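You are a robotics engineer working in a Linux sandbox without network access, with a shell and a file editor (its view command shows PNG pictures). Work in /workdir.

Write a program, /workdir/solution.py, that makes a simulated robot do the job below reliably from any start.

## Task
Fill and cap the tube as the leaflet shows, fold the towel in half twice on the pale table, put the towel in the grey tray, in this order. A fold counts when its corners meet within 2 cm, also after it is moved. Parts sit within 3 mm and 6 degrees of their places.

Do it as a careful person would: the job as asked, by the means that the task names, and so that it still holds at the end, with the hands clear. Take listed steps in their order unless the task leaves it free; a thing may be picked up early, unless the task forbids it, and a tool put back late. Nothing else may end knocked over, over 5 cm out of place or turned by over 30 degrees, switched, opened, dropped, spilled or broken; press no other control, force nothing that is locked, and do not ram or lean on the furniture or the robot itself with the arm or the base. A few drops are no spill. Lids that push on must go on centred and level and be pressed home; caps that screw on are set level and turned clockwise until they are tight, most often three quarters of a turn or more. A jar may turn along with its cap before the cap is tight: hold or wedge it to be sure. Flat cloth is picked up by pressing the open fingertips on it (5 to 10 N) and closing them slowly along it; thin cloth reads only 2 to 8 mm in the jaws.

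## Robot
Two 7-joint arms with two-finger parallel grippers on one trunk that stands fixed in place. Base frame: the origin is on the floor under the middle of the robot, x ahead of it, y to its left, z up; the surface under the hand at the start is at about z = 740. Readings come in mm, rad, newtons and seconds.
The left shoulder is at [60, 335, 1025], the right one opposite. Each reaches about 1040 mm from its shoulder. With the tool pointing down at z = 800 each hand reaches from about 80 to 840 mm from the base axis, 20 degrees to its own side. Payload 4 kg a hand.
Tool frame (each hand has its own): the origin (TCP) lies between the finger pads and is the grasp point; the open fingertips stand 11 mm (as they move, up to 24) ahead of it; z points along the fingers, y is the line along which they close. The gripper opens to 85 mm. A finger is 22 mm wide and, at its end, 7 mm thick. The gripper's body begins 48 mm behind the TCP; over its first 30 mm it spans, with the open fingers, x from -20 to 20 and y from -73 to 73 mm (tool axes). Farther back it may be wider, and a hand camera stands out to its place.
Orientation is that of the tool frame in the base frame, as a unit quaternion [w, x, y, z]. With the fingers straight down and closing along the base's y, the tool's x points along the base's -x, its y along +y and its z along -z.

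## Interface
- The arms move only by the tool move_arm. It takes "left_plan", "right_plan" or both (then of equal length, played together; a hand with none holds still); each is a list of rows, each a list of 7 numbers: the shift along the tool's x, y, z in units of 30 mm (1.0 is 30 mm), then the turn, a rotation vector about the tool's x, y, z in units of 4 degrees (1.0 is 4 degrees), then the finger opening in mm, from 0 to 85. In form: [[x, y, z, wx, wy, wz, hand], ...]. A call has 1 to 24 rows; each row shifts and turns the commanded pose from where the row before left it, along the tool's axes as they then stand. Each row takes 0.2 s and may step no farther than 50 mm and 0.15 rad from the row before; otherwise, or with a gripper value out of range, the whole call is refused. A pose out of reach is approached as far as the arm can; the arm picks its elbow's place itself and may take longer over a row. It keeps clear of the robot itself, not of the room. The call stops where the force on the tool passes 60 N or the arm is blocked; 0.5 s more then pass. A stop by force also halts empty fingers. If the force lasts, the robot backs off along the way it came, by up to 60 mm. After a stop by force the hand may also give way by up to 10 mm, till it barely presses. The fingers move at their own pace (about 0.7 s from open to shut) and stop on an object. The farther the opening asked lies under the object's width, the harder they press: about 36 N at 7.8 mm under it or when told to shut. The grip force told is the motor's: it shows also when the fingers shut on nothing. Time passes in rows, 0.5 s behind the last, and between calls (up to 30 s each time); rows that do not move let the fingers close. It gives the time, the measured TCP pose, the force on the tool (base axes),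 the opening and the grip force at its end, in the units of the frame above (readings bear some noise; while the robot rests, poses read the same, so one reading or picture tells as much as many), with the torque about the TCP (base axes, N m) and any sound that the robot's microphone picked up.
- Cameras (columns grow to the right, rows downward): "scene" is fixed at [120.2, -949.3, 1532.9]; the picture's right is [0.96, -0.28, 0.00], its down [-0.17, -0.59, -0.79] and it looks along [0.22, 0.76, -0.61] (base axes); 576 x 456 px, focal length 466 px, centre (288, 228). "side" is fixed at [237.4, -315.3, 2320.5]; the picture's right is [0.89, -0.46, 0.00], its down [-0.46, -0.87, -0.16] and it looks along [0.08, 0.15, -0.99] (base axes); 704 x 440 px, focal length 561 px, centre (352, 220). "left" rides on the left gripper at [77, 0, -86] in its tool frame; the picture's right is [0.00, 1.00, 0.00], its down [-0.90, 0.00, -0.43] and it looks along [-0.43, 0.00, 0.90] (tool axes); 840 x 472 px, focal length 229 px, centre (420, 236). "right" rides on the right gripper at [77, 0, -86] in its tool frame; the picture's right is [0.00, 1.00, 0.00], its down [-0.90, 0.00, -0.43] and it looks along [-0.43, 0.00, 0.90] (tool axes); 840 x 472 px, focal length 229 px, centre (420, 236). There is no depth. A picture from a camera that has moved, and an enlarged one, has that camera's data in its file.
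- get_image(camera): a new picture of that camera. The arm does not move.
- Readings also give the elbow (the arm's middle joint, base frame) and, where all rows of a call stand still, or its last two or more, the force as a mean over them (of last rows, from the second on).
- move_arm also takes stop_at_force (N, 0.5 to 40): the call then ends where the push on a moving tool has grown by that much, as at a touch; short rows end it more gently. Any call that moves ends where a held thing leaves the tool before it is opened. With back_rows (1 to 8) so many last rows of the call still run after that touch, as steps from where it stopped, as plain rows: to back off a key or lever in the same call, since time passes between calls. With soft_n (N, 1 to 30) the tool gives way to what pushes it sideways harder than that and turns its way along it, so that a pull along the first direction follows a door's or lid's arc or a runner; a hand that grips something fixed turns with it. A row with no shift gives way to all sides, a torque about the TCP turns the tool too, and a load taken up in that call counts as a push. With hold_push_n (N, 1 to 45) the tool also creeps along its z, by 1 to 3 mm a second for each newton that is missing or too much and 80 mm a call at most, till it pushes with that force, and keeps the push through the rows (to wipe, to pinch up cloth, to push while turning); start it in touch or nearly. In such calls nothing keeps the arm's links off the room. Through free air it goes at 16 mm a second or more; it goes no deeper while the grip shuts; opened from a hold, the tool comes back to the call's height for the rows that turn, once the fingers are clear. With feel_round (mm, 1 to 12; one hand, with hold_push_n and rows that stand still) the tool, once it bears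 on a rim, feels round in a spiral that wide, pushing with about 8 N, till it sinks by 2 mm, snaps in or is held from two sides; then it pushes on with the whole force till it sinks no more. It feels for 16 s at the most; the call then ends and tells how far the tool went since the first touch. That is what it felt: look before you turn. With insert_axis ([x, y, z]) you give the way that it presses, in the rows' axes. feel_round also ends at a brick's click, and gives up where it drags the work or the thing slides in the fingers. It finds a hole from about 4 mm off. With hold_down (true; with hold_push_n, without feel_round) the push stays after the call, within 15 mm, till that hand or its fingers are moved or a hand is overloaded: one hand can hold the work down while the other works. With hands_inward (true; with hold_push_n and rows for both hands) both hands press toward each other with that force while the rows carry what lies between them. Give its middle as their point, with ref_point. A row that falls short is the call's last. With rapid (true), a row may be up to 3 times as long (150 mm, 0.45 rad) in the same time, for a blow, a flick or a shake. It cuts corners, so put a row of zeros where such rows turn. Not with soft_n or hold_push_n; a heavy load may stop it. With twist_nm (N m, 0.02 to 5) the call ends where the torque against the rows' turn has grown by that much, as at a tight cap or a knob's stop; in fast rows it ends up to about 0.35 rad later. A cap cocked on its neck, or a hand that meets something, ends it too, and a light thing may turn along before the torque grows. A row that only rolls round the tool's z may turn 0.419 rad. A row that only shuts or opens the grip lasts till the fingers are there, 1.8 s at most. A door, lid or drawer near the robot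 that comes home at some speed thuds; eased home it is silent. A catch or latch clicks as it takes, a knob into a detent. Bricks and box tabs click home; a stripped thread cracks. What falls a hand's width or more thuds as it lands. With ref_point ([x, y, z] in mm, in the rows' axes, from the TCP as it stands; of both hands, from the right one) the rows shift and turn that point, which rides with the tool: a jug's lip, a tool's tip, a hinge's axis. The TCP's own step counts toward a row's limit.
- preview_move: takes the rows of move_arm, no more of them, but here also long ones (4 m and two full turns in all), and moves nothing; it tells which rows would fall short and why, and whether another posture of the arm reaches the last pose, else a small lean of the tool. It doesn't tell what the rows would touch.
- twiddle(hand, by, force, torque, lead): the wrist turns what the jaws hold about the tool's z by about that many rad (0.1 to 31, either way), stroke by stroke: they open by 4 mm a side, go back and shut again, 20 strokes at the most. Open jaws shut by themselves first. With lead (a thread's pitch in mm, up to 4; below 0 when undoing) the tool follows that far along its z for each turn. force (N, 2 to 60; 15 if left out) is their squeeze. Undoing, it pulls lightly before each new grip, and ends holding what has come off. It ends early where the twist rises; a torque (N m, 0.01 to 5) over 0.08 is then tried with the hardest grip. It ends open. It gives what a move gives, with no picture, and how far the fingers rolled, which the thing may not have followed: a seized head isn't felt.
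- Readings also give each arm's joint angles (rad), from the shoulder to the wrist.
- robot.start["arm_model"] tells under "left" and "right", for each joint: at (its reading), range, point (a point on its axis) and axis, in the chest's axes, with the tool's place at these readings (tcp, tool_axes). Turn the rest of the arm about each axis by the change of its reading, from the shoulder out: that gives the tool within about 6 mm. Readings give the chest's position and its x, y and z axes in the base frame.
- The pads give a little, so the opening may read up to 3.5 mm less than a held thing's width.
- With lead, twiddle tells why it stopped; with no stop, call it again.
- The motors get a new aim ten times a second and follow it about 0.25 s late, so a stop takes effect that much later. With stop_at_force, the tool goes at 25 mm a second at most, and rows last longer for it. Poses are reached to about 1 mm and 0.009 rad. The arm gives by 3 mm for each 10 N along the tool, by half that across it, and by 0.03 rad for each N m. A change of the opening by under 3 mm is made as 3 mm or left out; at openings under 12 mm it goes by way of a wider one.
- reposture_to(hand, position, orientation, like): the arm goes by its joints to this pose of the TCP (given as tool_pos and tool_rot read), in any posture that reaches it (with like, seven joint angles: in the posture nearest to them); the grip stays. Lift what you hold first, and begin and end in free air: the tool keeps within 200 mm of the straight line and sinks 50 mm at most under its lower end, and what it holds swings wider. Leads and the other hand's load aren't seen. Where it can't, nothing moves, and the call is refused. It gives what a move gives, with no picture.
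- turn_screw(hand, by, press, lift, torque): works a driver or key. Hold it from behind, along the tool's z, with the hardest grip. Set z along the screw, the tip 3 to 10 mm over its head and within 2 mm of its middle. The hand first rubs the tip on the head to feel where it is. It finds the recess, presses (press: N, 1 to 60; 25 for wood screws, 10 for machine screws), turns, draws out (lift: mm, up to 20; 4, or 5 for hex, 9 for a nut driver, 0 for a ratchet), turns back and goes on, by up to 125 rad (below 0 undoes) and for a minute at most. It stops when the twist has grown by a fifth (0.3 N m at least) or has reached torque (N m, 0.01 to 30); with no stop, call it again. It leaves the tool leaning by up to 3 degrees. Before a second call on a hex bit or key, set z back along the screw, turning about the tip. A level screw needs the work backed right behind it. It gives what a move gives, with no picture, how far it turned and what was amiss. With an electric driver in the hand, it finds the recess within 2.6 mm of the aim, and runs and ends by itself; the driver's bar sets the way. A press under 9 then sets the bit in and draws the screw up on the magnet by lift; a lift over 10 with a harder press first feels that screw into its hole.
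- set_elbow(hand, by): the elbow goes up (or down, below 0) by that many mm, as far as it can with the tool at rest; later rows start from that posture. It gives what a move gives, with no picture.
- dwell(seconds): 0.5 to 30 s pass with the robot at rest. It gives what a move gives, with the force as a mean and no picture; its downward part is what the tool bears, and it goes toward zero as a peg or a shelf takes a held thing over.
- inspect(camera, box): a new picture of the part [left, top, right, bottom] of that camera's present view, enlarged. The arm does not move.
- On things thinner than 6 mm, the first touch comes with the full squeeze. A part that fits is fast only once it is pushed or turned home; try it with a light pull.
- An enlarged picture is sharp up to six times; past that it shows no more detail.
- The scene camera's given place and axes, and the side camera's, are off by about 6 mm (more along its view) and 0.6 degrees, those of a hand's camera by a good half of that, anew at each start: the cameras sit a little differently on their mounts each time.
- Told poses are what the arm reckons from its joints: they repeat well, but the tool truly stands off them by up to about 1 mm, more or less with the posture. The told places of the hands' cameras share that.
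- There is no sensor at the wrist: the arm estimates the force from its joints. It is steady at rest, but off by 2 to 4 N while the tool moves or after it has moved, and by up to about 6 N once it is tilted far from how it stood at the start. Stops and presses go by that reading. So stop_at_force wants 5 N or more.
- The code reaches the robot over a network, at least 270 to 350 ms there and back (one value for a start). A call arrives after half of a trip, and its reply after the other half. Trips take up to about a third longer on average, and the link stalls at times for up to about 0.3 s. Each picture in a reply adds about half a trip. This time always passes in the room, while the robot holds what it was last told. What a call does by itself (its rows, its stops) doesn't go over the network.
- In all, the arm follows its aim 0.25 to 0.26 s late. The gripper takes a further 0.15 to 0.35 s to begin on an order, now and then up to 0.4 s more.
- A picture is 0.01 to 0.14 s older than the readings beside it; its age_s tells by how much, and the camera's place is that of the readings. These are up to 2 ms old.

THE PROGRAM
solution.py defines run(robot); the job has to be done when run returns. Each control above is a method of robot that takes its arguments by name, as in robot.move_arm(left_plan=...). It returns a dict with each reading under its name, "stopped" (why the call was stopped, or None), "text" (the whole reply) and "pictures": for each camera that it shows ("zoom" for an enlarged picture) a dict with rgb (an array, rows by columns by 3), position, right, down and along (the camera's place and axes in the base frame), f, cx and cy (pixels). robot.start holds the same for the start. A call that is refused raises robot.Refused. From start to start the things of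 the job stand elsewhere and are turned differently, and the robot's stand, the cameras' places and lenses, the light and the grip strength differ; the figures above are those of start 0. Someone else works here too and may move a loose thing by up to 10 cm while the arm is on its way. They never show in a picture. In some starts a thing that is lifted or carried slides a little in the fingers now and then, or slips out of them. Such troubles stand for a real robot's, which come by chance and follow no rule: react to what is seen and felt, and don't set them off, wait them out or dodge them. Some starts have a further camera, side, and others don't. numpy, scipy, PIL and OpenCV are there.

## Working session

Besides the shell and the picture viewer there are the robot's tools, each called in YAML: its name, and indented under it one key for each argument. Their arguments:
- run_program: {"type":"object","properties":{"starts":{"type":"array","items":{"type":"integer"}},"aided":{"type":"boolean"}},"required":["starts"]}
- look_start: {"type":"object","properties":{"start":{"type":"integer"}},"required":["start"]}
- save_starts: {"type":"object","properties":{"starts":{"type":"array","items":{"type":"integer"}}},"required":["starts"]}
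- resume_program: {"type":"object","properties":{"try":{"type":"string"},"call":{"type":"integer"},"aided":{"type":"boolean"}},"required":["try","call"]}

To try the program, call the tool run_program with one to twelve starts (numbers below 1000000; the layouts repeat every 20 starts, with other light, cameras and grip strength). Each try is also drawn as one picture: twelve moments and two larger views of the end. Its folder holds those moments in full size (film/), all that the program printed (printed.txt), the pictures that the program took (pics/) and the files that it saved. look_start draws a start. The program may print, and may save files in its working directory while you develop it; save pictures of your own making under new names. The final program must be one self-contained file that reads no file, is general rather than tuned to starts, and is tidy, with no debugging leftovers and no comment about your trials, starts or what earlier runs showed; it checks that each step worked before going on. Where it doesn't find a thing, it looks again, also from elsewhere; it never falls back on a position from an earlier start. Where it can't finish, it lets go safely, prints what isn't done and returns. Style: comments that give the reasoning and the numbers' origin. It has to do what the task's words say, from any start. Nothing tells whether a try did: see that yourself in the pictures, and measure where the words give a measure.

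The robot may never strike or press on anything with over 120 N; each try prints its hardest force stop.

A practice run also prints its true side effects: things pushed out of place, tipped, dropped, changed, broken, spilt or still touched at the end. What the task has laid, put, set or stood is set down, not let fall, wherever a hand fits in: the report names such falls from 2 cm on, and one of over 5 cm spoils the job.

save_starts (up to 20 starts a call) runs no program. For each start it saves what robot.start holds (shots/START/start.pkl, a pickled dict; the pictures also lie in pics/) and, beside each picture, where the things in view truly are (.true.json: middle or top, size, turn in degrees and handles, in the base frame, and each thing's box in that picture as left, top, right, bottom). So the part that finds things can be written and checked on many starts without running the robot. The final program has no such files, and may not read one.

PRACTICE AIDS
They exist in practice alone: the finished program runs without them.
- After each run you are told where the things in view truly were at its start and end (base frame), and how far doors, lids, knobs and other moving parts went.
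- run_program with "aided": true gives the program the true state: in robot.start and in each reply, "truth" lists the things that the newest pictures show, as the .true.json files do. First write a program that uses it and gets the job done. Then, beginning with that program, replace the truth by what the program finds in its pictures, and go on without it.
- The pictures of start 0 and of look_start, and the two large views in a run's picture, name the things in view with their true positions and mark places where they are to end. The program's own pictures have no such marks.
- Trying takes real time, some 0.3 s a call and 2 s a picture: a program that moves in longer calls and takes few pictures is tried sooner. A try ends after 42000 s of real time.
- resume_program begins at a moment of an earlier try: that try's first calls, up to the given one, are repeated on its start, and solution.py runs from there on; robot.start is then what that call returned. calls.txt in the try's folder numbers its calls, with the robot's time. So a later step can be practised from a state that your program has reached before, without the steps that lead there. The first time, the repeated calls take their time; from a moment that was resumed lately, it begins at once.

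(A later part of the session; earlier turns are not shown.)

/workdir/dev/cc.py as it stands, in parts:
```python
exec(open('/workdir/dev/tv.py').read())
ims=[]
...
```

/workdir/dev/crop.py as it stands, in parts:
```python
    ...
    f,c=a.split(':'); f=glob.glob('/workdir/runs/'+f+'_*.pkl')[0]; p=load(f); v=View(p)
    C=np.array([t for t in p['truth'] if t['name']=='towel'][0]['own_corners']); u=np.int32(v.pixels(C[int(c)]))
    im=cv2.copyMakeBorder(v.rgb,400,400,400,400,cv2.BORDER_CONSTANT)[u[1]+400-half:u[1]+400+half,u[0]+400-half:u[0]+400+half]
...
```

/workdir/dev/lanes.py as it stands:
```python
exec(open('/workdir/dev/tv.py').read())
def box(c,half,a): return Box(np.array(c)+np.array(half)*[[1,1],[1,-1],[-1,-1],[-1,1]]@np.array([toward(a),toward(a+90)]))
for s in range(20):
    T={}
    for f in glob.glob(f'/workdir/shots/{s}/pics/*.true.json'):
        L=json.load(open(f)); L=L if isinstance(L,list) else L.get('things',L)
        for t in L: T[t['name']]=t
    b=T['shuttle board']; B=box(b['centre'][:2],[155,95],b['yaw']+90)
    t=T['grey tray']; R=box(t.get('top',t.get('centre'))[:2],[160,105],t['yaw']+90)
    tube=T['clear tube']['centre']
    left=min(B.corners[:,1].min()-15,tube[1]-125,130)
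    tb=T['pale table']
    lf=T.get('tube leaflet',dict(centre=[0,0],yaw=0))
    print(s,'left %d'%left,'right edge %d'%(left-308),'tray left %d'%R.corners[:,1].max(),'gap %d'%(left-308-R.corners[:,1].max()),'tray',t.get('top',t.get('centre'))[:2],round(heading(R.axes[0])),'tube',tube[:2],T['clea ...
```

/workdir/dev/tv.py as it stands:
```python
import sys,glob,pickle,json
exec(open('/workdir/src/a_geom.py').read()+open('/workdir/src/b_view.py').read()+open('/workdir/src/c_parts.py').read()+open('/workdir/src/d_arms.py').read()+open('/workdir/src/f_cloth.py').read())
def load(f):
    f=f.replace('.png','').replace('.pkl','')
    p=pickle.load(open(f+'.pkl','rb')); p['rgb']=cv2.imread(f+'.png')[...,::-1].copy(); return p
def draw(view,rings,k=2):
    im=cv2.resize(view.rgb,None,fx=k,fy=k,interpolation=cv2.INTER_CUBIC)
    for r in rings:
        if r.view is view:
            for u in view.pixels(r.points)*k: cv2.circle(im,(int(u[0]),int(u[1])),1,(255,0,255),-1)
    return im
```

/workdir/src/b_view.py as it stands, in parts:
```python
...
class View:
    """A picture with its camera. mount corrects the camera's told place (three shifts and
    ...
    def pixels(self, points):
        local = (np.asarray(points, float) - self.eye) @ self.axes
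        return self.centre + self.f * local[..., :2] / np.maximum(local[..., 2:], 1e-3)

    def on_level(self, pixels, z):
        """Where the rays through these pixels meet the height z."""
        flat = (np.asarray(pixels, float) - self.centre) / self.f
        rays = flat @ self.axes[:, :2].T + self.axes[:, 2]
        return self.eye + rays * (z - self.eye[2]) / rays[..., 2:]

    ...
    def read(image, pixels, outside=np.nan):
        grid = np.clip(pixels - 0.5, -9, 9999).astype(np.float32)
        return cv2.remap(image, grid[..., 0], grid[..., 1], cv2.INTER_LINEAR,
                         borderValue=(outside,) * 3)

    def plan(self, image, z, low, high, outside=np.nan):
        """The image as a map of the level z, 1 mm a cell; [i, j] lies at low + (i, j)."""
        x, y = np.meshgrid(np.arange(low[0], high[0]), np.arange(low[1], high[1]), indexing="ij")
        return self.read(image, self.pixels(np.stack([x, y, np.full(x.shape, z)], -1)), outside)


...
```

```bash
cd /workdir; sed -n 260,495p src/e_tube.py
```

```text
    def in_hand(self, held, least=0):
        """Measures a held part anew, as things may slide in the fingers; a change under `least`
        is taken for an error. Returns the part and the enlarged picture."""
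        pose, view = self.arms.pose("left"), self.arms.look("left")
        part = type(held)(pose.to_base(held.foot), pose.axes @ held.axis)
        close = self.arms.enlarge("left", view, [part.foot, part.top], 55)
        tries = (type(held)(part.foot - slid * UP, part.axis).fitted([close]) for slid in (0, 8))
        part = max(tries, key=lambda p: p.shares.sum())
        note('inhand', part)
        if self.arms.width("left") < self.arms.opening["left"] + 3:
            raise Dropped()
        if part.shares[0] > 0.3 and length(pose.to_tool(part.foot) - held.foot) > least:
            held = type(held)(pose.to_tool(part.foot), part.axis @ pose.axes)
        return held, close

    def placing(self, held, foot, axis=UP):
        """The pose, nearest to the present one, that has the held part's foot and axis there."""
        here = self.arms.pose("left")
        axes = swing(here.axes @ held.axis, axis) @ here.axes
        return Pose.of(foot - axes @ held.foot, axes, here.yaw)

    def carry_to_tube(self, held, gap):
        """Carries a part to `gap` above the rim. Returns it as it is then held."""
        here = self.arms.pose("left")
        upright = self.placing(held, at(here.to_base(held.foot), self.tube.top[2] + 35))
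        # The way bends away from the shoulder once the part is above the shuttles.
        out = upright.but(p=[max(upright.p[0], min(380, self.tube.top[0] - 130))])
        self.arms.go("left", [here.but(by=(0, 0, 20)), upright.but(z=max(upright.p[2] - 90, here.p[2] + 20)), out], 35)
        for _ in range(3):
            self.locate_tube(upright.yaw, upright.lean, upright.p[2])
            held = self.in_hand(held)[0]
            self.arms.settle("left", self.placing(held, self.tube.top + 25 * self.tube.axis, self.tube.axis))
            self.arms.settle("left", self.placing(held, self.tube.top + gap * self.tube.axis, self.tube.axis))
            # Part and rim side by side in one picture share the camera's errors. The rim
            # behind the cap's edge pulls that 3 mm aside.
            held, close = self.in_hand(held, 5 if isinstance(held, Cap) else 0)
            tube = self.tube.fitted([close], 1, 0.01)
            note('rim', tube)
            if tube.shares[0] > 0.2:
                self.tube = tube if tube.shares[0] > 0.6 else self.tube
                return held
        raise Failed("the tube was not found under the hand")

    def insert_shuttle(self, held):
        """Lowers the shuttle on the tube's axis till it sits on the others, or as deep as the
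        hand fits: its knuckles meet the rim when the TCP is 13 mm under it."""
        axis = self.tube.axis
        pose = self.placing(held, self.seat(self.count), axis)
        pose = pose.but(by=axis * max(0, (self.tube.top - pose.p) @ axis - 10))
        self.arms.go("left", pose.but(by=axis * ((self.arms.pose("left").p - pose.p) @ axis)))
        self.arms.go("left", pose.but(by=12 * axis), 20)
        self.arms.settle("left", pose)
        note('release', pose.p, self.arms.pose("left").p)
        self.arms.fingers(["left"], [32])
        if self.arms.width("left") < 30.5 or length((pose.p - self.tube.top)[:2]) > 5:
            # Off the axis, the open fingers may wedge in the mouth and take the tube along.
            pose = pose.but(p=self.tube.top[:2], by=3 * UP)
            self.arms.go("left", pose, 4)
        self.arms.go("left", pose.but(by=60 * axis), 25)

    def fill(self):
        for _ in range(12):
            if not self.shuttles:
                self.locate_tube(np.clip(self.arms.yaw["left"], 100, 200))
                if self.count == 4:
                    return
                self.shuttles = self.look_for(self.loose_shuttles)
                if not self.shuttles:
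                    break
            # The standing ones go first, which makes room for the fallen.
            shuttle = min(self.shuttles, key=lambda s: (s.tilt > 45, length(s.foot - self.tube.foot)))
            self.shuttles.remove(shuttle)
            try:
                shuttle, grasp = self.approach(shuttle)
                if shuttle and shuttle.tilt < 45:
                    held = self.take_cork(shuttle, grasp)
                    self.insert_shuttle(self.carry_to_tube(held, 6))
                    self.count += 1
                    note('inserted', self.count)
                    continue
                if shuttle:
                    self.stand_shuttle(shuttle, grasp)
            except Dropped:
                note('LOST', self.arms.now['stopped'])
                self.withdraw()
            self.shuttles = []
        raise Failed("not all four shuttles are in the tube")

    def withdraw(self, opening=55):
        self.arms.fingers(["left"], [opening])
        here = self.arms.pose("left")
        self.arms.go("left", [here.but(z=max(here.p[2], 1000)), here.but(z=max(here.p[2], 1000), lean=(0, 0))])

    def free_spot(self, near, radius, shunned=None):
        """The nearest place where a round thing stands level and clear of the other parts."""
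        spots = near[:2] + np.mgrid[-200:201:4, -200:201:4].reshape(2, -1).T
        edge = self.board.distance(spots)
        cost = np.linalg.norm(spots - near[:2], axis=1) + 200 * (edge > 0) + 3 * np.maximum(0, 420 - spots[:, 0])
        cost[abs(edge) < radius + 6] = np.inf
        for other in self.shuttles + [self.cap, shunned]:
            if other:
                gap = 75 if other is shunned else 25
                cost += 9 * np.maximum(0, radius + other.RADIUS + gap - np.linalg.norm(spots - (other.foot + other.top)[:2] / 2, axis=1))
        return at(spots[cost.argmin()], BOARD if edge[cost.argmin()] < 0 else TABLE)

    def move_tube(self, spot):
        """Takes the tube by its rim and stands it on a spot."""
        self.arms.opening["left"] = 85
        self.locate_tube(150)
        tube = self.tube
        # The pads close along any lean, so they set the tube straight in the hand.
        yaw = (heading(tube.axis) - 90 - 100) % 180 + 100 if tube.tilt > 5 else 150
        grasp = Pose.of(tube.top - 12 * tube.axis, swing(UP, tube.axis) @ Pose(tube.top, yaw).axes, yaw)
        self.arms.settle("left", grasp.but(by=45 * tube.axis))
        if self.arms.move({"left": grasp}, 10, stop_at_force=6) and self.arms.fingers(["left"], [72]) and self.arms.width("left") > 73:
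            note('tube gripped')
            grasp = self.arms.pose("left")
            held = Tube(grasp.to_tool(tube.foot), tube.axis @ grasp.axes)
            lift = 20 if length(spot - tube.foot) < 80 else 95  # a long way leads over the shuttles
            self.arms.move({"left": [grasp.but(by=(0, 0, lift)), self.placing(held, spot + lift * UP)]}, 15)
            self.tube = Tube(spot)
            self.set_down(self.placing(held, spot - 3 * UP), 85)
        else:
            self.withdraw(85)
        self.locate_tube(yaw)

    def stand_tube(self):
        """A tube that leans off the board's edge could not take the cap's push."""
        for _ in range(3):
            if self.tube.tilt < 5:
                return
            self.move_tube(self.free_spot(self.tube.foot, Tube.RADIUS))
        raise Failed("the tube does not stand upright")

    def take_cap(self):
        """Takes the cap by its handle; returns it in the tool's axes, or None."""
        view = self.hover(self.cap.foot + [40, 0, 0], 980, 150)
        for _ in range(4):
            cap = self.cap = find_cap(view)
            if cap is None:
                return None
            close = self.arms.enlarge("left", view, [cap.foot], 55)
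            edge = self.board.distance(cap.foot)
            # It can only lean where it overhangs the board's edge.
            cap = cap.fitted([close], 2) if -5 < edge < Cap.RADIUS else Cap(at(cap.foot, BOARD if edge < 0 else TABLE)).fitted([close], 1, 0.01)
            bar = cap.bar_heading(close)
            note('cap', cap, bar, edge)
            # The fingertips come to 3 mm above the disc.
            grasp = self.from_above(cap.top + 28 * cap.axis, cap.axis, [y for y in (bar - 180, bar, bar + 180) if 10 < y < 290], [-10, 0, 10])
            if length(self.arms.pose("left").p - grasp.p) < 85:
                break
            view = self.over(grasp, 40)
        else:
            return None
        note('grasp', grasp.p, grasp.yaw, grasp.lean, self.clearance(grasp, grasp.p), strain('left', grasp))
        self.arms.go("left", grasp.but(by=(0, 0, 25)), 20)
        self.arms.move({"left": grasp}, 10, stop_at_force=10)
        self.arms.fingers(["left"], [0])
        grasp = self.arms.pose("left")
        return Cap(grasp.to_tool(cap.foot), cap.axis @ grasp.axes) if 6 < self.arms.width("left") < 14 else None

    def hook_cap(self, held):
        """Set down flat, the cap jams on the rim unless it is true to a millimetre. So one edge
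        goes down outside the rim first, is drawn in against it, and the rest swings level."""
        rim = self.tube.top
        level = self.placing(held, rim)
        side = unit(level.axes[:, 1] * [1, 1, 0])
        hook = rim + Tube.RADIUS * side

        def tilted(angle, out, up):
            tilt = turn(angle * np.cross(UP, side))
            return Pose.of(hook + tilt @ (level.p - hook) + out * side + up * UP, tilt @ level.axes, level.yaw)

        self.arms.settle("left", tilted(7, 4, 5))
        self.arms.go("left", [tilted(7, 4, -3), tilted(7, -1.5, -3.5), tilted(3.5, -1.5, -3.5), tilted(0, -1, -3.5), tilted(0, 0, -4)], 2)
        note('levelled')

    def press_cap(self, held, forces):
        """Pushes harder and harder till the cap clicks; more would only drag the tube about.
        Returns whether it clicked, and how far its edge then was under the rim."""
        for force in forces:
            self.arms.fingers(["left"], [0] * 4, hold_push_n=force)
            sunk = self.tube.top[2] - self.arms.pose("left").to_base(held.foot)[2]
            clicked = "snap" in self.arms.now["text"]
            note('push', force, clicked, sunk)
            if clicked or not -3 < sunk < 18:
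                break
        self.arms.fingers(["left"], [0] * 4, hold_push_n=2)
        note('eased')
        return clicked, sunk

    def put_cap_on(self):
        for _ in range(5):
            self.cap = self.cap or self.look_for(find_cap)
            if self.cap is None:
                break
            try:
                held = self.take_cap()
                if held and self.seat_cap(held):
                    return
            except Dropped:
                pass
            note('LOST', self.arms.now['stopped'])
            self.withdraw()
            self.cap = None
        raise Failed("the cap is not on the tube")

    def seat_cap(self, held):
        for _ in range(3):
            held = self.carry_to_tube(held, 25)
            self.hook_cap(held)
            clicked, sunk = self.press_cap(held, (10, 18, 26))
            if not clicked and -3 < sunk < 18:
                # If it is cocked in the mouth, it levels itself when the fingers let go.
                self.arms.fingers(["left"], [25])
                self.arms.fingers(["left"], [0])
                clicked, sunk = self.press_cap(held, (10, 18, 26, 35, 45))
            if clicked:
                self.arms.fingers(["left"], [30])
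                note('open')
                self.arms.go("left", self.arms.pose("left").but(by=(0, 0, 60)), 20)
                return True
            self.arms.go("left", self.placing(held, at(self.arms.pose("left").to_base(held.foot), self.tube.top[2] + 30)), 10)
        raise Failed("the cap did not click home")

    def run(self):
        self.survey()
        self.stand_tube()
        self.fill()
        self.stand_tube()
        self.put_cap_on()
        self.hover(self.tube.top, 1030, self.arms.yaw['left'])
        note('end')
```

```bash
cd /workdir; grep -h "@tail" runs/032_start*/log.txt | head -20; python dev/pv.py /tmp/tails.png 6 0.42 '@tail' 032_start23 032_start25 032_start31 032_start35 032_start39
```

```text
#35 t79 @tail -85.7 | 287,-305,0 447,-146,1 415,-363,56 386,-435,285
#54 t127 @tail -163.7 | 492,-211,3 427,-253,0 444,-382,67 375,-431,289
#74 t180 @tail -99.1 | 382,-319,0 351,-144,4 458,-420,61 382,-420,288
#107 t265 @tail -118.7 | 413,-381,46 381,-415,263 385,-301,0 330,-167,1
#155 t401 @tail -76.7 | 413,-314,0 310,-137,0 449,-442,36 382,-420,278
#37 t85 @tail -102.9 | 282,-222,0 436,-85,15 419,-287,57 386,-367,284
#56 t135 @tail -124.9 | 456,-133,1 432,-144,0 366,-314,51 377,-358,284
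#37 t82 @tail -107.6 | 312,-194,20 471,-111,6 405,-412,61 384,-408,258
#93 t234 @tail -151.7 | 385,-352,41 379,-365,255 449,-151,0 356,-169,0
#113 t291 @tail -71.6 | 422,-350,43 395,-378,255 347,-195,0 326,-69,1
#175 t457 @tail -157.7 | 356,-156,0 516,-372,0 384,-382,246 318,-320,70
#196 t524 @tail -148.6 | 396,-162,0 375,-343,0 382,-381,248 383,-299,49
#218 t579 @tail -115.6 | 396,-144,6 360,-280,0 381,-382,246 390,-371,21
#251 t659 @tail -188.0 | 383,-367,244 429,-420,154 377,-186,0 307,-355,5
#271 t717 @tail -131.6 | 390,-137,6 393,-316,0 379,-353,262 404,-359,52
#327 t857 @tail -53.6 | 323,-206,0 403,-72,0 369,-430,50 381,-412,257
#346 t905 @tail -108.6 | 377,-107,0 402,-202,0 356,-295,60 354,-378,258
#369 t965 @tail -118.6 | 317,-118,0 399,-117,0 395,-449,37 384,-353,259
#36 t83 @tail -76.3 | 428,-232,1 325,-115,2 467,-447,41 388,-429,261
#55 t133 @tail -68.4 | 353,-253,0 433,-155,0 351,-453,28 374,-422,263
36
```

View /tmp/tails.png

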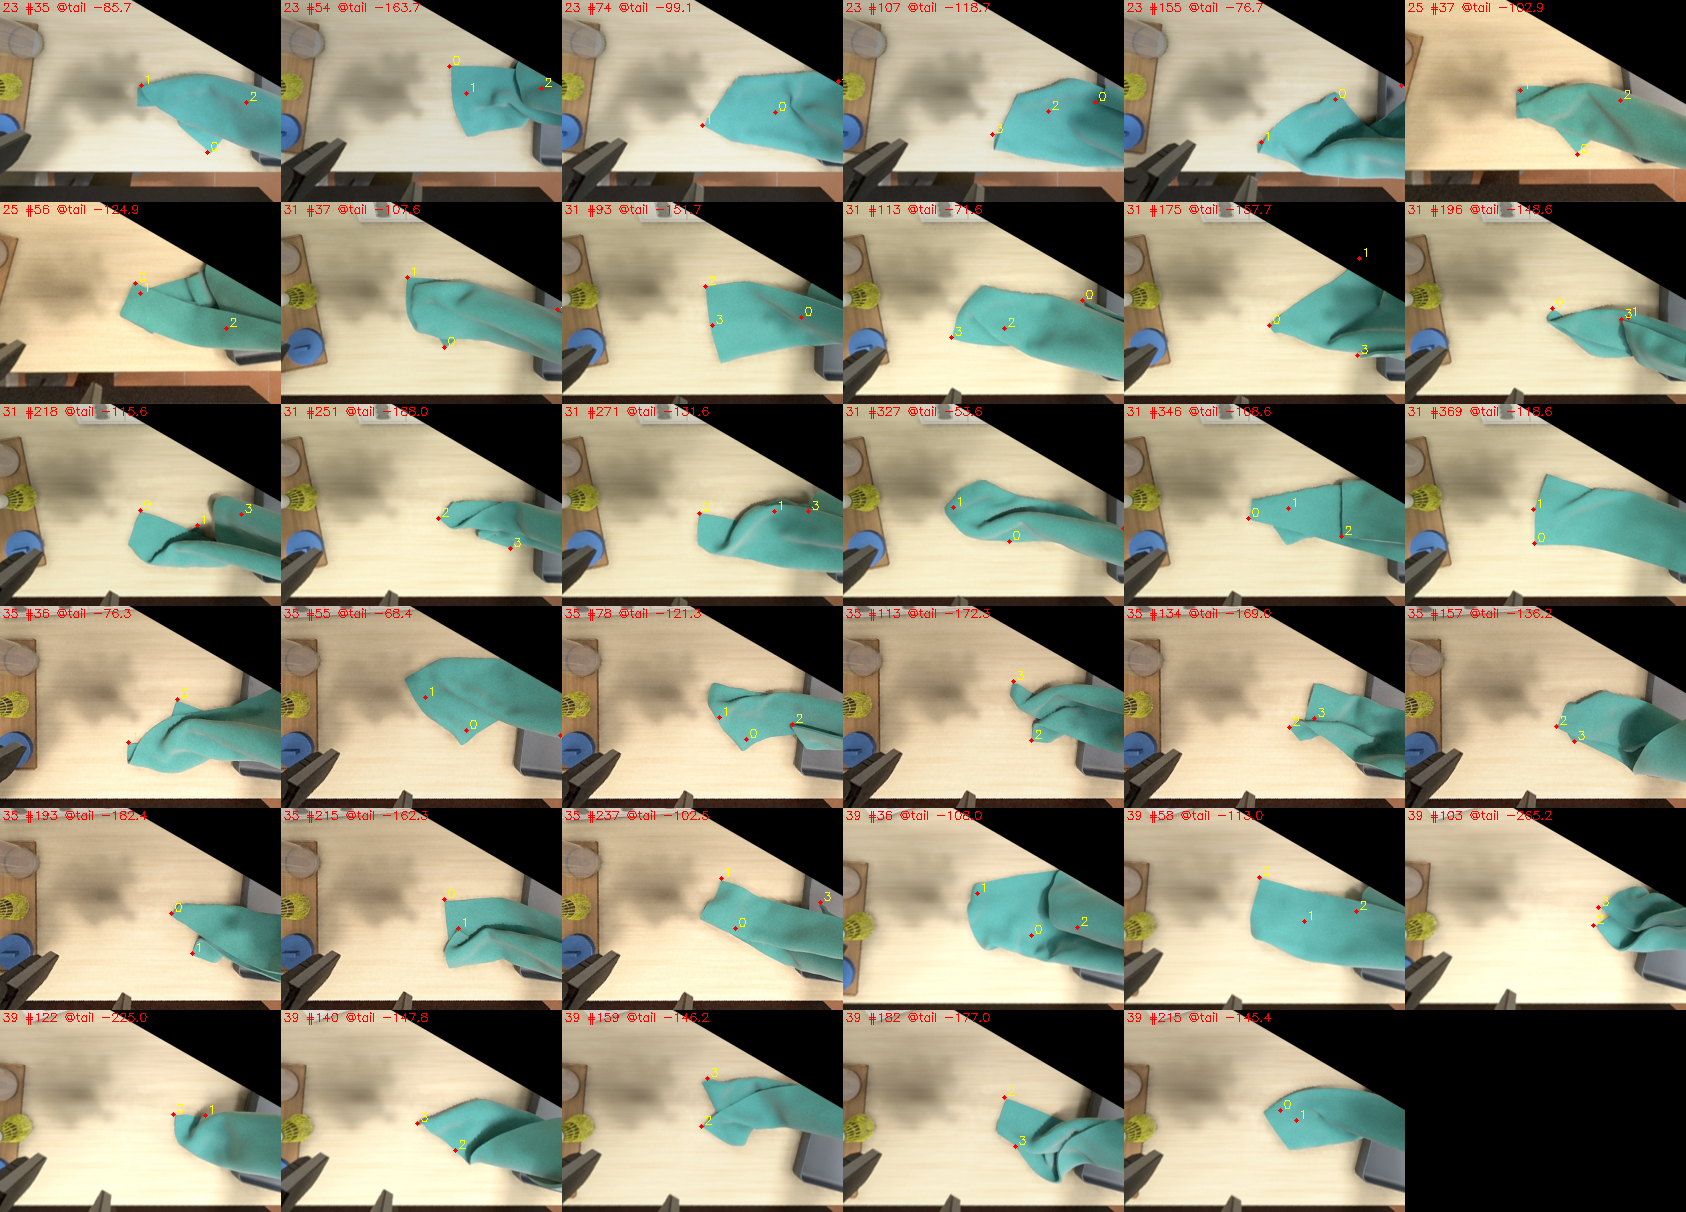

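```bash
cd /workdir; grep -h "@pinched" runs/032_start*/log.txt | grep -E "left right|right left" | cut -c1-200; echo; grep -h "@pinched" runs/032_start*/log.txt | grep -vE "left right|right left" | head -50| cut -c1-160
```

```text
#132 t335 @pinched left right | 488,-329,12 291,-385,60 482,-50,0 267,53,2 | l 419,-181,6 w2.9/41 r 484,-319,1 w2.9/33
#179 t468 @pinched left right | 490,-46,0 293,68,0 481,-326,1 287,-396,45 | l 419,-168,5 w5.3/40 r 477,-314,0 w4.0/41
#197 t516 @pinched left right | 558,-28,0 342,-59,0 582,-241,-2 324,-229,23 | l 326,-229,-3 w2.0/40 r 567,-241,1 w4.0/41
#80 t204 @pinched left right | 326,96,6 353,75,0 468,-84,5 293,-264,33 | l 467,31,1 w4.4/35 r 509,-148,3 w5.5/25
#98 t252 @pinched left right | 299,130,0 487,-45,0 552,-148,10 284,-217,-1 | l 300,-231,3 w4.8/34 r 550,-204,7 w6.3/24
#62 t153 @pinched left right | 331,26,2 317,99,22 415,-251,0 326,-319,0 | l 334,-71,3 w3.4/24 r 410,-240,0 w4.6/23
#140 t367 @pinched left right | 455,-296,0 264,-401,29 456,-38,1 278,87,12 | l 397,-149,5 w6.8/14 r 451,-289,0 w4.6/23
#295 t776 @pinched left right | 329,75,1 410,-32,0 216,-411,0 429,-303,2 | l 348,-126,4 w12.5/24 r 424,-293,0 w4.9/23
#399 t1050 @pinched left right | 251,56,19 453,62,0 435,-385,-2 224,-372,2 | l 450,-200,4 w4.9/23 r 436,-385,3 w8.4/23
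#267 t726 @pinched left right | 343,22,0 390,-40,41 281,-355,9 445,-310,0 | l 429,-114,0 w4.9/22 r 443,-298,0 w4.9/22
#285 t776 @pinched left right | 407,-62,0 279,-39,2 309,-271,-2 585,-263,0 | l 322,-270,1 w4.5/22 r 567,-264,0 w4.5/22
#315 t846 @pinched left right | 335,-253,0 347,-15,0 351,-9,4 328,-254,25 | l 348,-251,4 w14.0/21 r 530,-274,3 w11.2/22
#81 t206 @pinched left right | 363,48,0 362,12,17 457,-151,14 360,-311,34 | l 407,-18,5 w4.8/29 r 462,-191,2 w4.8/30
#241 t623 @pinched left right | 235,47,1 299,35,0 287,-354,47 395,-321,0 | l 353,-152,3 w2.8/30 r 393,-311,0 w4.5/30
#259 t671 @pinched left right | 318,60,20 417,2,1 309,-234,3 567,-196,23 | l 324,-231,1 w4.5/29 r 563,-197,1 w4.5/30
#286 t731 @pinched left right | 325,-208,1 343,35,0 333,32,4 319,-210,21 | l 338,-207,2 w11.5/28 r 525,-224,2 w12.9/28

#29 t64 @pinched right | 365,-63,0 446,-25,1 437,15,27 523,-219,30 | r 519,-214,-3 w2.9/41
#40 t90 @pinched left | 287,-305,0 422,-166,4 416,-366,56 385,-434,285 | l 412,-153,-3 w7.3/23
#59 t140 @pinched left | 493,-213,12 429,-257,2 446,-368,70 375,-431,289 | l 474,-231,0 w4.4/41
#79 t193 @pinched left | 382,-319,0 350,-157,21 461,-426,61 383,-420,288 | l 359,-171,0 w4.8/41
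#101 t250 @pinched right | 448,-73,0 273,39,7 523,-304,4 564,-273,4 | r 281,27,-3 w3.5/41
#112 t277 @pinched left | 412,-380,46 381,-415,263 385,-301,0 316,-175,1 | l 313,-181,-3 w12.1/36
#149 t385 @pinched right | 559,-249,0 304,-194,28 506,-47,0 269,6,22 | r 277,0,-3 w3.3/41
#160 t414 @pinched left | 454,-280,0 302,-139,0 449,-445,35 382,-420,278 | l 301,-147,-3 w7.9/22
#31 t70 @pinched right | 333,-16,0 412,19,1 398,52,28 485,-179,28 | r 479,-171,-3 w3.3/29
#42 t99 @pinched left | 279,-221,0 437,-87,23 416,-300,53 386,-366,284 | l 423,-99,0 w4.4/35
#62 t156 @pinched left | 426,-126,0 428,-145,0 368,-307,52 377,-358,284 | l 389,-123,1 w7.8/30
#31 t67 @pinched right | 340,-178,0 409,-121,1 403,-96,14 562,-292,11 | r 540,-275,0 w4.9/23
#44 t104 @pinched left | 311,-190,13 472,-116,19 402,-410,60 384,-408,258 | l 452,-128,2 w5.3/23
#87 t218 @pinched right | 495,-31,0 286,29,0 575,-237,0 310,-193,13 | r 300,22,-3 w4.2/23
#99 t254 @pinched left | 385,-352,41 380,-365,255 448,-153,25 369,-175,0 | l 432,-176,2 w4.9/23
#119 t311 @pinched left | 422,-383,39 395,-378,255 348,-194,0 325,-72,18 | l 341,-92,1 w4.9/23
#168 t440 @pinched right | 577,-178,0 327,-212,30 545,42,-1 321,46,0 | r 545,43,2 w8.0/18
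#182 t487 @pinched left | 344,-160,16 521,-358,0 384,-382,246 320,-320,69 | l 354,-187,0 w5.3/23
#203 t541 @pinched left | 376,-155,-1 375,-343,0 382,-381,248 384,-299,49 | l 364,-169,-3 w14.4/22
#224 t593 @pinched left | 374,-134,6 370,-279,0 381,-382,246 391,-367,21 | l 323,-144,5 w4.9/24
#245 t643 @pinched right | 296,60,0 422,14,0 498,-225,25 486,-287,4 | r 300,46,4 w10.6/23
#265 t702 @pinched right | 430,-373,9 420,-458,4 378,-183,5 306,-352,5 | r 385,-211,-3 w5.7/23
#276 t729 @pinched left | 356,-143,6 390,-316,0 379,-353,262 401,-355,54 | l 330,-150,1 w8.0/22
#321 t842 @pinched right | 408,-20,0 284,-20,0 321,-253,1 578,-237,7 | r 554,-217,1 w4.6/24
#332 t870 @pinched left | 323,-203,0 400,-74,11 365,-422,47 381,-412,257 | l 400,-72,1 w9.1/23
#354 t924 @pinched left | 372,-108,19 409,-195,0 365,-274,70 354,-378,258 | l 391,-134,2 w6.5/23
#375 t985 @pinched left | 318,-121,27 379,-130,0 396,-448,37 384,-353,259 | l 337,-140,1 w4.9/23
#30 t68 @pinched right | 343,-96,0 416,-44,0 403,-18,36 513,-226,5 | r 508,-218,-3 w3.5/23
#41 t97 @pinched left | 421,-219,0 331,-123,7 474,-434,39 388,-428,261 | l 317,-144,0 w11.5/22
#63 t162 @pinched left | 342,-215,0 449,-146,-1 356,-457,28 374,-421,263 | l 472,-128,2 w7.3/17
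#86 t225 @pinched left | 326,-233,0 401,-183,0 352,-407,18 383,-414,263 | l 447,-186,2 w8.0/13
#107 t274 @pinched right | 230,-56,0 281,-1,-1 402,-300,0 545,-330,26 | r 290,22,0 w8.4/22
#120 t316 @pinched left | 319,-460,149 373,-433,240 335,-257,0 471,-218,15 | l 449,-240,-2 w4.9/22
#142 t375 @pinched left | 338,-368,144 375,-404,241 363,-210,3 386,-267,0 | l 367,-235,-3 w7.7/17
#165 t440 @pinched left | 422,-385,148 401,-409,240 377,-167,25 357,-211,0 | l 374,-204,3 w8.0/13
#187 t494 @pinched right | 498,-208,1 545,-241,0 255,7,24 285,-5,-2 | r 288,-3,1 w7.3/22
#201 t534 @pinched left | 396,-222,8 304,-266,0 372,-390,277 389,-432,230 | l 394,-250,-2 w6.3/11
#222 t599 @pinched left | 433,-201,18 379,-242,16 413,-407,276 373,-415,218 | l 414,-222,1 w5.2/23
#245 t668 @pinched left | 366,-216,0 451,-164,7 391,-446,279 430,-391,48 | l 399,-162,-3 w6.6/14
#337 t891 @pinched right | 381,-34,73 354,-17,14 360,-8,25 353,-10,26 | r 370,-63,13 w16.1/22
#30 t67 @pinched right | 354,-103,0 428,-50,0 429,-21,14 564,-227,8 | r 547,-213,-2 w5.3/29
#44 t112 @pinched left | 348,-260,0 450,-139,13 395,-321,61 391,-396,267 | l 455,-135,3 w6.7/20
#63 t161 @pinched left | 456,-111,2 388,-231,0 427,-319,63 366,-381,271 | l 361,-138,2 w10.4/28
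#97 t247 @pinched right | 534,15,-1 483,3,16 580,-176,8 344,-150,34 | r 520,38,8 w13.2/28
#116 t290 @pinched right | 510,-252,5 523,-279,13 352,-259,4 398,-267,1 | r 370,-342,13 w12.9/28
#134 t333 @pinched right | 399,-220,0 410,-283,0 437,-224,58 452,-194,58 | r 332,-277,-3 w4.5/23
#145 t360 @pinched left | 376,-352,160 434,-330,240 316,-223,0 384,-136,10 | l 383,-158,-3 w8.1/27
#167 t427 @pinched left | 359,-345,164 408,-430,234 397,-138,9 475,-156,0 | l 464,-167,-2 w6.4/20
#189 t484 @pinched left | 408,-319,178 320,-386,231 407,-188,0 358,-211,1 | l 371,-193,2 w8.4/23
#209 t535 @pinched right | 510,-178,0 437,-325,0 271,-22,0 342,42,15 | r 257,-39,1 w10.4/25
```

```bash
cd /workdir; cat > /tmp/init.py <<'E'
exec(open('/workdir/dev/tv.py').read())
import os
ims=[]
for d in sorted(glob.glob('/workdir/runs/0[13][5-9,2]_start*')):
    if not os.path.exists(d+'/log.txt'): continue
    L=[l for l in open(d+'/log.txt') if ' lane ' in l]
    if not L: continue
    n=int(L[0].split()[0][1:]); f=glob.glob(f'{d}/{n:03d}_right.pkl')
    if not f: continue
    p=load(f[0]); v=View(p); low,high=np.array((200,-420)),np.array((660,100)); k=0.6
    im=v.plan(v.rgb,750,low,high,0)[::-1,::-1].copy(); im=cv2.resize(im,None,fx=k,fy=k,interpolation=cv2.INTER_AREA); im=np.uint8(255*(im/255.)**0.7)
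    px=lambda q: tuple(np.int32(((high-np.array(q[:2]))*k)[::-1]))
    for t in p['truth']:
        if t['name']=='towel':
            for i,c in enumerate(t['own_corners']):
                q=v.on_level(v.pixels(np.array(c)),750); cv2.circle(im,px(q),2,(255,0,0),-1); cv2.putText(im,str(i),tuple(np.add(px(q),(3,-2))),0,0.4,(255,255,0),1)
    cv2.putText(im,d[-11:],(2,11),0,0.4,(255,0,0),1); ims.append((int(d.split('start')[1])%20,im))
ims=list(dict(ims).values()); cols=5
while len(ims)%cols: ims.append(ims[0]*0)
cv2.imwrite('/tmp/init.png',np.vstack([np.hstack(ims[i:i+cols]) for i in range(0,len(ims),cols)])[...,::-1]); print(len(ims))
E
python /tmp/init.py
```

```text
20
```

View /tmp/init.png

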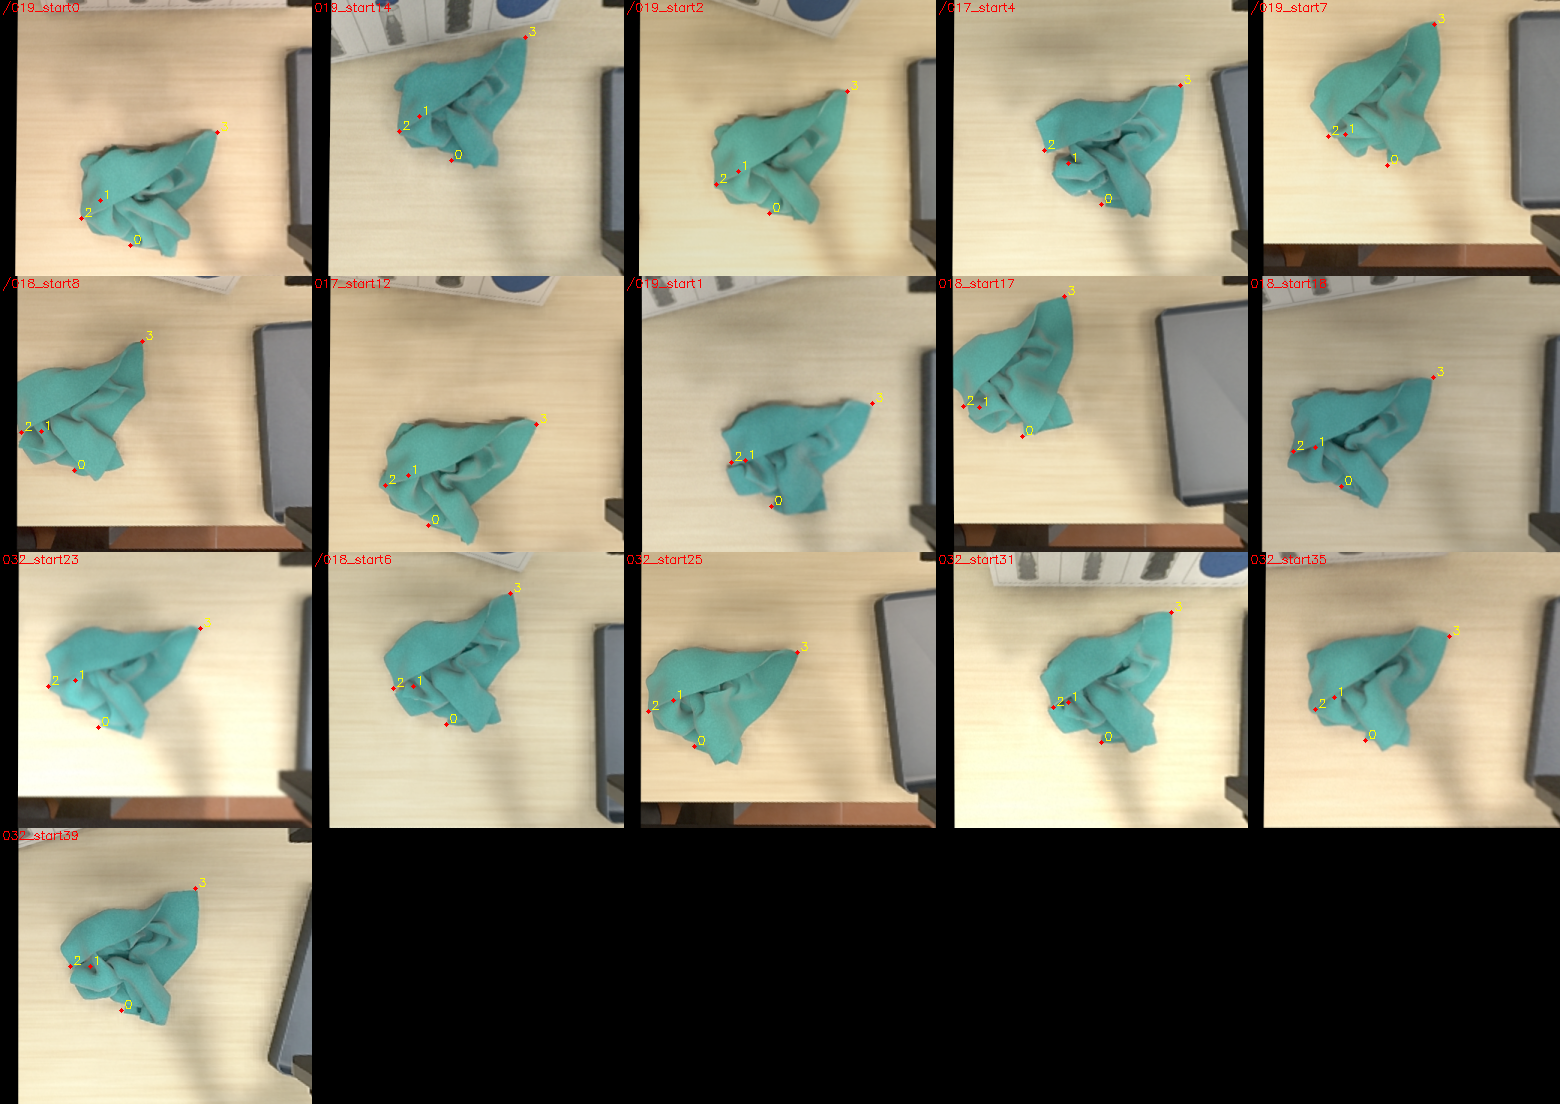

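```bash
cd /workdir; python dev/lanes.py | cut -c1-210; grep -h " lane " runs/0[13][5-9,2]_start*/log.txt | cut -c1-90 | sort -u -k4 | head -30; sed -n 1,40p src/c_parts.py
```

```text
0 left 76 right edge -232 tray left -379 gap 147 tray [419.0, -487.0] 1 tube [503.0, 201.0] 0 near 200.0 leaf [743.0, -179.0] -89.0 towel [ 440 -260] []
1 left -20 right edge -328 tray left -398 gap 70 tray [384.0, -503.0] 0 tube [470.0, 105.0] 12 near 200.0 leaf [0, 0] 0 towel [ 448 -313] []
2 left 34 right edge -274 tray left -374 gap 100 tray [400.0, -482.0] 1 tube [493.0, 159.0] 0 near 200.0 leaf [0, 0] 0 towel [ 507 -269] []
3 left 2 right edge -306 tray left -399 gap 93 tray [427.0, -510.0] -2 tube [545.0, 127.0] 0 near 250.0 leaf [0, 0] 0 towel [ 530 -229] []
4 left 48 right edge -260 tray left -353 gap 93 tray [403.0, -485.0] 10 tube [510.0, 173.0] 0 near 200.0 leaf [0, 0] 0 towel [ 518 -307] []
5 left 71 right edge -237 tray left -314 gap 77 tray [440.0, -438.0] 7 tube [523.0, 196.0] 0 near 250.0 leaf [0, 0] 0 towel [ 492 -188] []
6 left 19 right edge -289 tray left -369 gap 80 tray [380.0, -477.0] 1 tube [522.0, 144.0] 0 near 200.0 leaf [780.0, -74.0] -107.0 towel [ 591 -231] []
7 left 91 right edge -217 tray left -337 gap 120 tray [473.0, -445.0] 1 tube [546.0, 216.0] 0 near 250.0 leaf [0, 0] 0 towel [ 619 -211] []
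8 left 98 right edge -210 tray left -323 gap 113 tray [424.0, -439.0] 4 tube [563.0, 223.0] 0 near 250.0 leaf [774.0, -102.0] -103.0 towel [ 550 -137] []
9 left 78 right edge -230 tray left -343 gap 113 tray [475.0, -448.0] 0 tube [529.0, 203.0] 0 near 250.0 leaf [0, 0] 0 towel [ 566 -194] []
10 left 21 right edge -287 tray left -378 gap 91 tray [387.0, -510.0] -10 tube [473.0, 146.0] 0 near 200.0 leaf [0, 0] 0 towel [ 520 -211] []
11 left 50 right edge -258 tray left -404 gap 146 tray [398.0, -515.0] -2 tube [514.0, 175.0] 0 near 200.0 leaf [698.0, -207.0] -90.0 towel [ 559 -293] []
12 left 28 right edge -280 tray left -415 gap 135 tray [390.0, -526.0] -2 tube [497.0, 153.0] 0 near 200.0 leaf [731.0, -89.0] -98.0 towel [ 414 -272] []
13 left 130 right edge -178 tray left -355 gap 177 tray [424.0, -471.0] -4 tube [543.0, 262.0] 0 near 250.0 leaf [0, 0] 0 towel [ 588 -160] []
14 left -8 right edge -316 tray left -381 gap 65 tray [387.0, -486.0] 0 tube [449.0, 117.0] 12 near 200.0 leaf [684.0, -75.0] -79.0 towel [ 597 -256] []
15 left 11 right edge -297 tray left -360 gap 63 tray [411.0, -484.0] -7 tube [523.0, 136.0] 0 near 200.0 leaf [734.0, -19.0] -86.0 towel [ 520 -237] []
16 left 2 right edge -306 tray left -393 gap 87 tray [381.0, -509.0] 4 tube [504.0, 127.0] 0 near 200.0 leaf [763.0, -55.0] -85.0 towel [ 520 -284] []
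17 left 117 right edge -191 tray left -261 gap 70 tray [451.0, -383.0] 6 tube [552.0, 242.0] 0 near 250.0 leaf [0, 0] 0 towel [ 626 -115] []
18 left 36 right edge -272 tray left -387 gap 115 tray [401.0, -498.0] -2 tube [522.0, 161.0] 0 near 200.0 leaf [725.0, -63.0] -80.0 towel [ 490 -209] []
19 left 54 right edge -254 tray left -343 gap 89 tray [392.0, -486.0] -15 tube [474.0, 179.0] 0 near 200.0 leaf [0, 0] 0 towel [ 560 -228] []
#38 t67 lane 507.9 60.5 [ 592. -110.] [1.  0.2]
#38 t68 lane 508.4 58.2 [ 592. -110.] [1.  0.2]
#36 t62 lane 508.5 57.6 [ 592. -110.] [1.  0.2]
#38 t70 lane 509.6 57.0 [ 593. -110.] [1.  0.2]
#21 t45 lane 550.0 35.6 [ 643. -110.] [ 1.  -0.3]
#23 t47 lane 550.8 35.1 [ 644. -110.] [ 1.  -0.3]
#22 t45 lane 550.9 35.2 [ 644. -110.] [ 1.  -0.3]
#22 t48 lane 550.9 35.3 [ 644. -110.] [ 1.  -0.3]
#23 t45 lane 551.1 48.6 [ 606. -110.] [ 1. -0.]
#41 t77 lane 551.4 45.7 [ 645. -110.] [1.  0.3]
#41 t73 lane 551.4 45.8 [ 645. -110.] [1.  0.3]
#21 t43 lane 555 1.4 [ 738. -110.] [ 1.  -0.1]
#21 t42 lane 555 1.5 [ 740. -110.] [ 1.  -0.1]
#21 t44 lane 555 1.7 [ 736. -110.] [ 1.  -0.1]
#22 t47 lane 555 10.3 [ 644. -110.] [1. 0.]
#23 t46 lane 555 100 [ 725. -110.] [1. 0.]
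#22 t45 lane 555 18.4 [ 673. -110.] [ 1.  -0.3]
#25 t50 lane 555 28.5 [ 633. -110.] [ 1.  -0.1]
#21 t40 lane 555 35.7 [ 638. -110.] [1.  0.2]
#22 t48 lane 555 49.4 [ 727. -110.] [1.  0.2]
#23 t50 lane 555 49.7 [ 724. -110.] [1.  0.2]
#23 t48 lane 555 50.0 [ 725. -110.] [1.  0.2]
#22 t46 lane 555 54.0 [ 693. -110.] [1.  0.3]
#21 t47 lane 555 72.9 [ 752. -110.] [1. 0.]
#21 t44 lane 555 75.4 [ 647. -110.] [1. 0.]
#22 t48 lane 555 75.8 [ 648. -110.] [1. 0.]
#21 t43 lane 555 75.9 [ 647. -110.] [1. 0.]
#21 t44 lane 555 75.9 [ 648. -110.] [1. 0.]
#23 t50 lane 555 90.2 [ 706. -110.] [ 1. -0.]
#23 t49 lane 555 90.7 [ 704. -110.] [ 1. -0.]

# ---------------------------------------------------------------- tube, shuttles and cap

BOARD = TABLE + 8  # the top of the board that the parts stand on
PARTS_LOW, PARTS_HIGH = np.array([150, -120]), np.array([800, 640])  # where parts are looked for


class Part:
    """A round thing, given by the middle of its foot and its axis. Parts that stand half off
    the board lean by up to 15 degrees. Sizes were measured in enlarged pictures."""

    def __init__(self, foot, axis=UP):
        self.foot, self.axis, self.seen = np.array(foot, float), unit(axis), 0.0

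    @property
    def top(self):
        return self.foot + self.HEIGHT * self.axis

    @property
    def tilt(self):
        return angle_between(self.axis, UP)

    def outline(self, view, margin=0):
        """The pixels that the part covers in a picture."""
        rings = [Ring(view, None, centre, self.axis, radius + margin).points
                 for centre, radius in ((self.foot, self.RADIUS), (self.top, self.TOP_RADIUS))]
        hull = cv2.convexHull(np.int32(np.clip(view.pixels(np.vstack(rings)), -3000, 3000)))
        return cv2.fillConvexPoly(np.zeros(view.rgb.shape[:2], np.uint8), hull, 1) > 0

    def fitted(self, views, height_spread=4.0, tilt_spread=8.0):
        """This part, shifted and tilted till its rings lie on the edges in the views."""
        def part(figures):
            return type(self)(self.foot + figures[:3], turn([*figures[3:], 0]) @ self.axis)

        from_above = [angle_between(view.eye - self.top, self.axis) < 8 for view in views]
        figures, shares = fit_rings(
            lambda f: [ring for view, whole in zip(views, from_above)
                       for ring in part(f).rings(view, 180 if whole else 100)],
            np.zeros(5), [10, 10, height_spread, tilt_spread, tilt_spread])
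        result = part(figures)
```

```bash
cd /workdir; for s in 31 35 25 23 39; do echo == $s; grep -E "@FOLD|@TRAY|@down|@lying|@landed|corners|@AMISS" runs/032_start$s/log.txt | cut -c1-230 | head -24; done; grep -hE "@FOLD|@TRAY|@down" runs/031_start0/log.txt | cut -c1-200
```

```text
== 31
== 35
#292 t792 @landed <349,1 a87 r241/204 C> <324,-268 a90 r236/306 C> | 330,-272,0 353,1,8 577,-6,191 579,-278,195
#295 t797 @landed <351,3 a89 r176/95 C> <327,-267 a94 r244/133 C> | 330,-272,0 353,1,8 444,-6,63 419,-280,66
#296 t801 @down | 330,-272,0 353,1,8 382,9,18 357,-264,24 | l 382,-4,22 w4.5/23 r 359,-249,24 w4.5/22
#298 t804 @FOLD1 | 329,-272,0 351,2,1 356,8,6 322,-261,5
#304 t816 corners [567.  -17.5] [357.1   5.4] [ 326.1 -261.5] [ 544.7 -293.9] sides [211.2 268.7 221.  277.2] box [284.3 225.9] fill 96.0
#318 t850 @lying left <354,-13 a84 r146/233> | 346,-164,109 350,-16,0 354,-9,4 340,-163,134
#319 t850 @lying right <575,-36 a88 r198/142 C> | 346,-164,109 350,-16,0 354,-9,4 340,-163,134
#321 t853 @lying left <351,-5 a86 r162/131 C> | 346,-113,64 350,-15,0 354,-9,4 340,-113,89
#322 t853 @lying right <575,-36 a89 r135/152 C> | 346,-113,64 350,-15,0 354,-9,4 340,-113,88
#323 t856 @down | 352,-62,26 351,-13,0 355,-6,4 346,-62,51 | l 366,-58,29 w13.6/21 r 550,-80,30 w10.8/22
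#325 t860 @FOLD2 | 356,-22,27 351,-13,0 352,-6,5 349,-7,18 MAX 17
#331 t873 corners [572.7 -43. ] [350.8 -10.8] [ 338.8 -145.4] [ 551.7 -165.7] sides [224.2 135.2 213.9 124.5] box [226.4 139.6] fill 95.3
#344 t912 @down | 372,-441,81 335,-421,28 342,-412,35 336,-414,37 | l 402,260,302 w70.7/0 r 353,-466,23 w15.0/21
#347 t918 @TRAY | 303,-424,27 308,-411,4 314,-405,7 302,-408,16 MAX 22
#349 t920 corners [ 525.9 -431.2] [ 302.7 -410.4] [ 295.  -540.6] [ 514.8 -560.3] sides [224.1 130.4 220.7 129.6] box [227.  144.7] fill 94.5
== 25
== 23
== 39
#266 t685 @landed <346,52 a89 r226/223 C> <322,-222 a92 r240/282 C> | 321,-222,0 351,52,0 580,44,197 579,-219,218
#269 t690 @landed <347,53 a90 r165/93 C> <320,-221 a92 r257/139 C> | 321,-222,0 351,52,0 442,46,69 420,-218,89
#270 t694 @down | 321,-222,0 349,51,0 380,59,25 352,-204,46 | l 379,43,23 w3.9/30 r 353,-202,24 w4.5/29
#272 t698 @FOLD1 | 321,-222,0 349,52,0 339,49,5 315,-216,7
#279 t712 corners [563.5  34.5] [340.6  46.1] [ 317.6 -217.8] [ 541.4 -242. ] sides [223.2 264.9 225.1 277.4] box [280.1 228.2] fill 96.2
#289 t736 @lying left <333,27 a92 r140/191 C> | 333,-117,109 345,31,0 336,28,4 328,-118,131
#290 t736 @lying right <562,18 a86 r159/144 C> | 333,-117,109 345,31,0 336,28,4 328,-118,131
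#292 t739 @lying left <333,26 a95 r170/116 C> | 334,-73,65 345,31,0 336,28,4 329,-75,87
#293 t739 @lying right <562,16 a87 r134/155 C> | 334,-73,65 345,31,0 336,28,4 329,-75,87
#294 t742 @down | 336,-20,27 346,34,0 337,32,5 331,-22,48 | l 349,-18,30 w11.2/25 r 539,-29,29 w12.9/27
#296 t745 @FOLD2 | 339,13,32 346,34,0 337,32,6 333,35,15 MAX 23
#302 t758 corners [558.    9.5] [333.7  30.9] [ 326.5 -103.8] [ 546.1 -117.5] sides [225.3 134.9 220.  127.5] box [226.9 139.1] fill 96.8
#313 t788 @down | 347,-438,72 450,-563,41 326,-414,25 325,-410,42 | l 400,260,303 w70.3/0 r 336,-464,23 w12.3/21
#316 t794 @TRAY | 288,-422,22 449,-562,42 294,-403,4 286,-403,9 MAX 228
#318 t796 corners [ 507.6 -431.2] [ 289.8 -407. ] [ 294.1 -543.9] [ 509.5 -561.1] sides [219.2 137.  216.1 129.9] box [236.1 188.7] fill 78.1
#83 t208 @down | 337,53,3 328,-222,0 357,-226,19 366,37,20 | l 367,28,22 w4.0/35 r 358,-218,23 w3.6/35
#85 t211 @FOLD1 | 337,53,2 327,-222,0 329,-234,3 336,37,8
#106 t252 @down | 332,-175,33 332,-207,0 334,-218,3 328,-175,48 | l 351,-175,30 w5.6/26 r 537,-170,28 w12.8/35
#108 t256 @FOLD2 | 333,-207,18 332,-207,0 333,-219,4 327,-214,12 MAX 12
#123 t302 @down | 323,-523,57 326,-529,18 326,-538,43 320,-532,42 | l 401,260,302 w70.0/0 r 340,-484,23 w14.4/26
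#126 t308 @TRAY | 290,-531,21 290,-532,4 292,-545,7 288,-537,15 MAX 14
#130 t317 @TRAY in 8 | 290,-528,27 289,-530,4 293,-536,7 289,-531,17 MAX 9
#131 t318 @TRAY out | 289,-530,21 289,-531,4 292,-542,8 289,-535,15 MAX 12
#132 t320 @TRAY in 14 | 290,-524,31 290,-525,4 293,-531,7 289,-525,16 MAX 8
#133 t321 @TRAY out | 288,-527,21 288,-528,4 292,-539,7 288,-533,15 MAX 13
#134 t323 @TRAY in 20 | 289,-518,27 289,-519,4 293,-525,8 289,-520,15 MAX 8
#135 t324 @TRAY out | 287,-521,21 287,-521,4 292,-531,8 288,-526,15 MAX 11
#136 t327 @TRAY in 26 | 287,-511,23 286,-512,4 291,-519,8 288,-514,15 MAX 9
#137 t328 @TRAY out | 286,-514,21 285,-515,4 290,-525,8 287,-519,15 MAX 12
```

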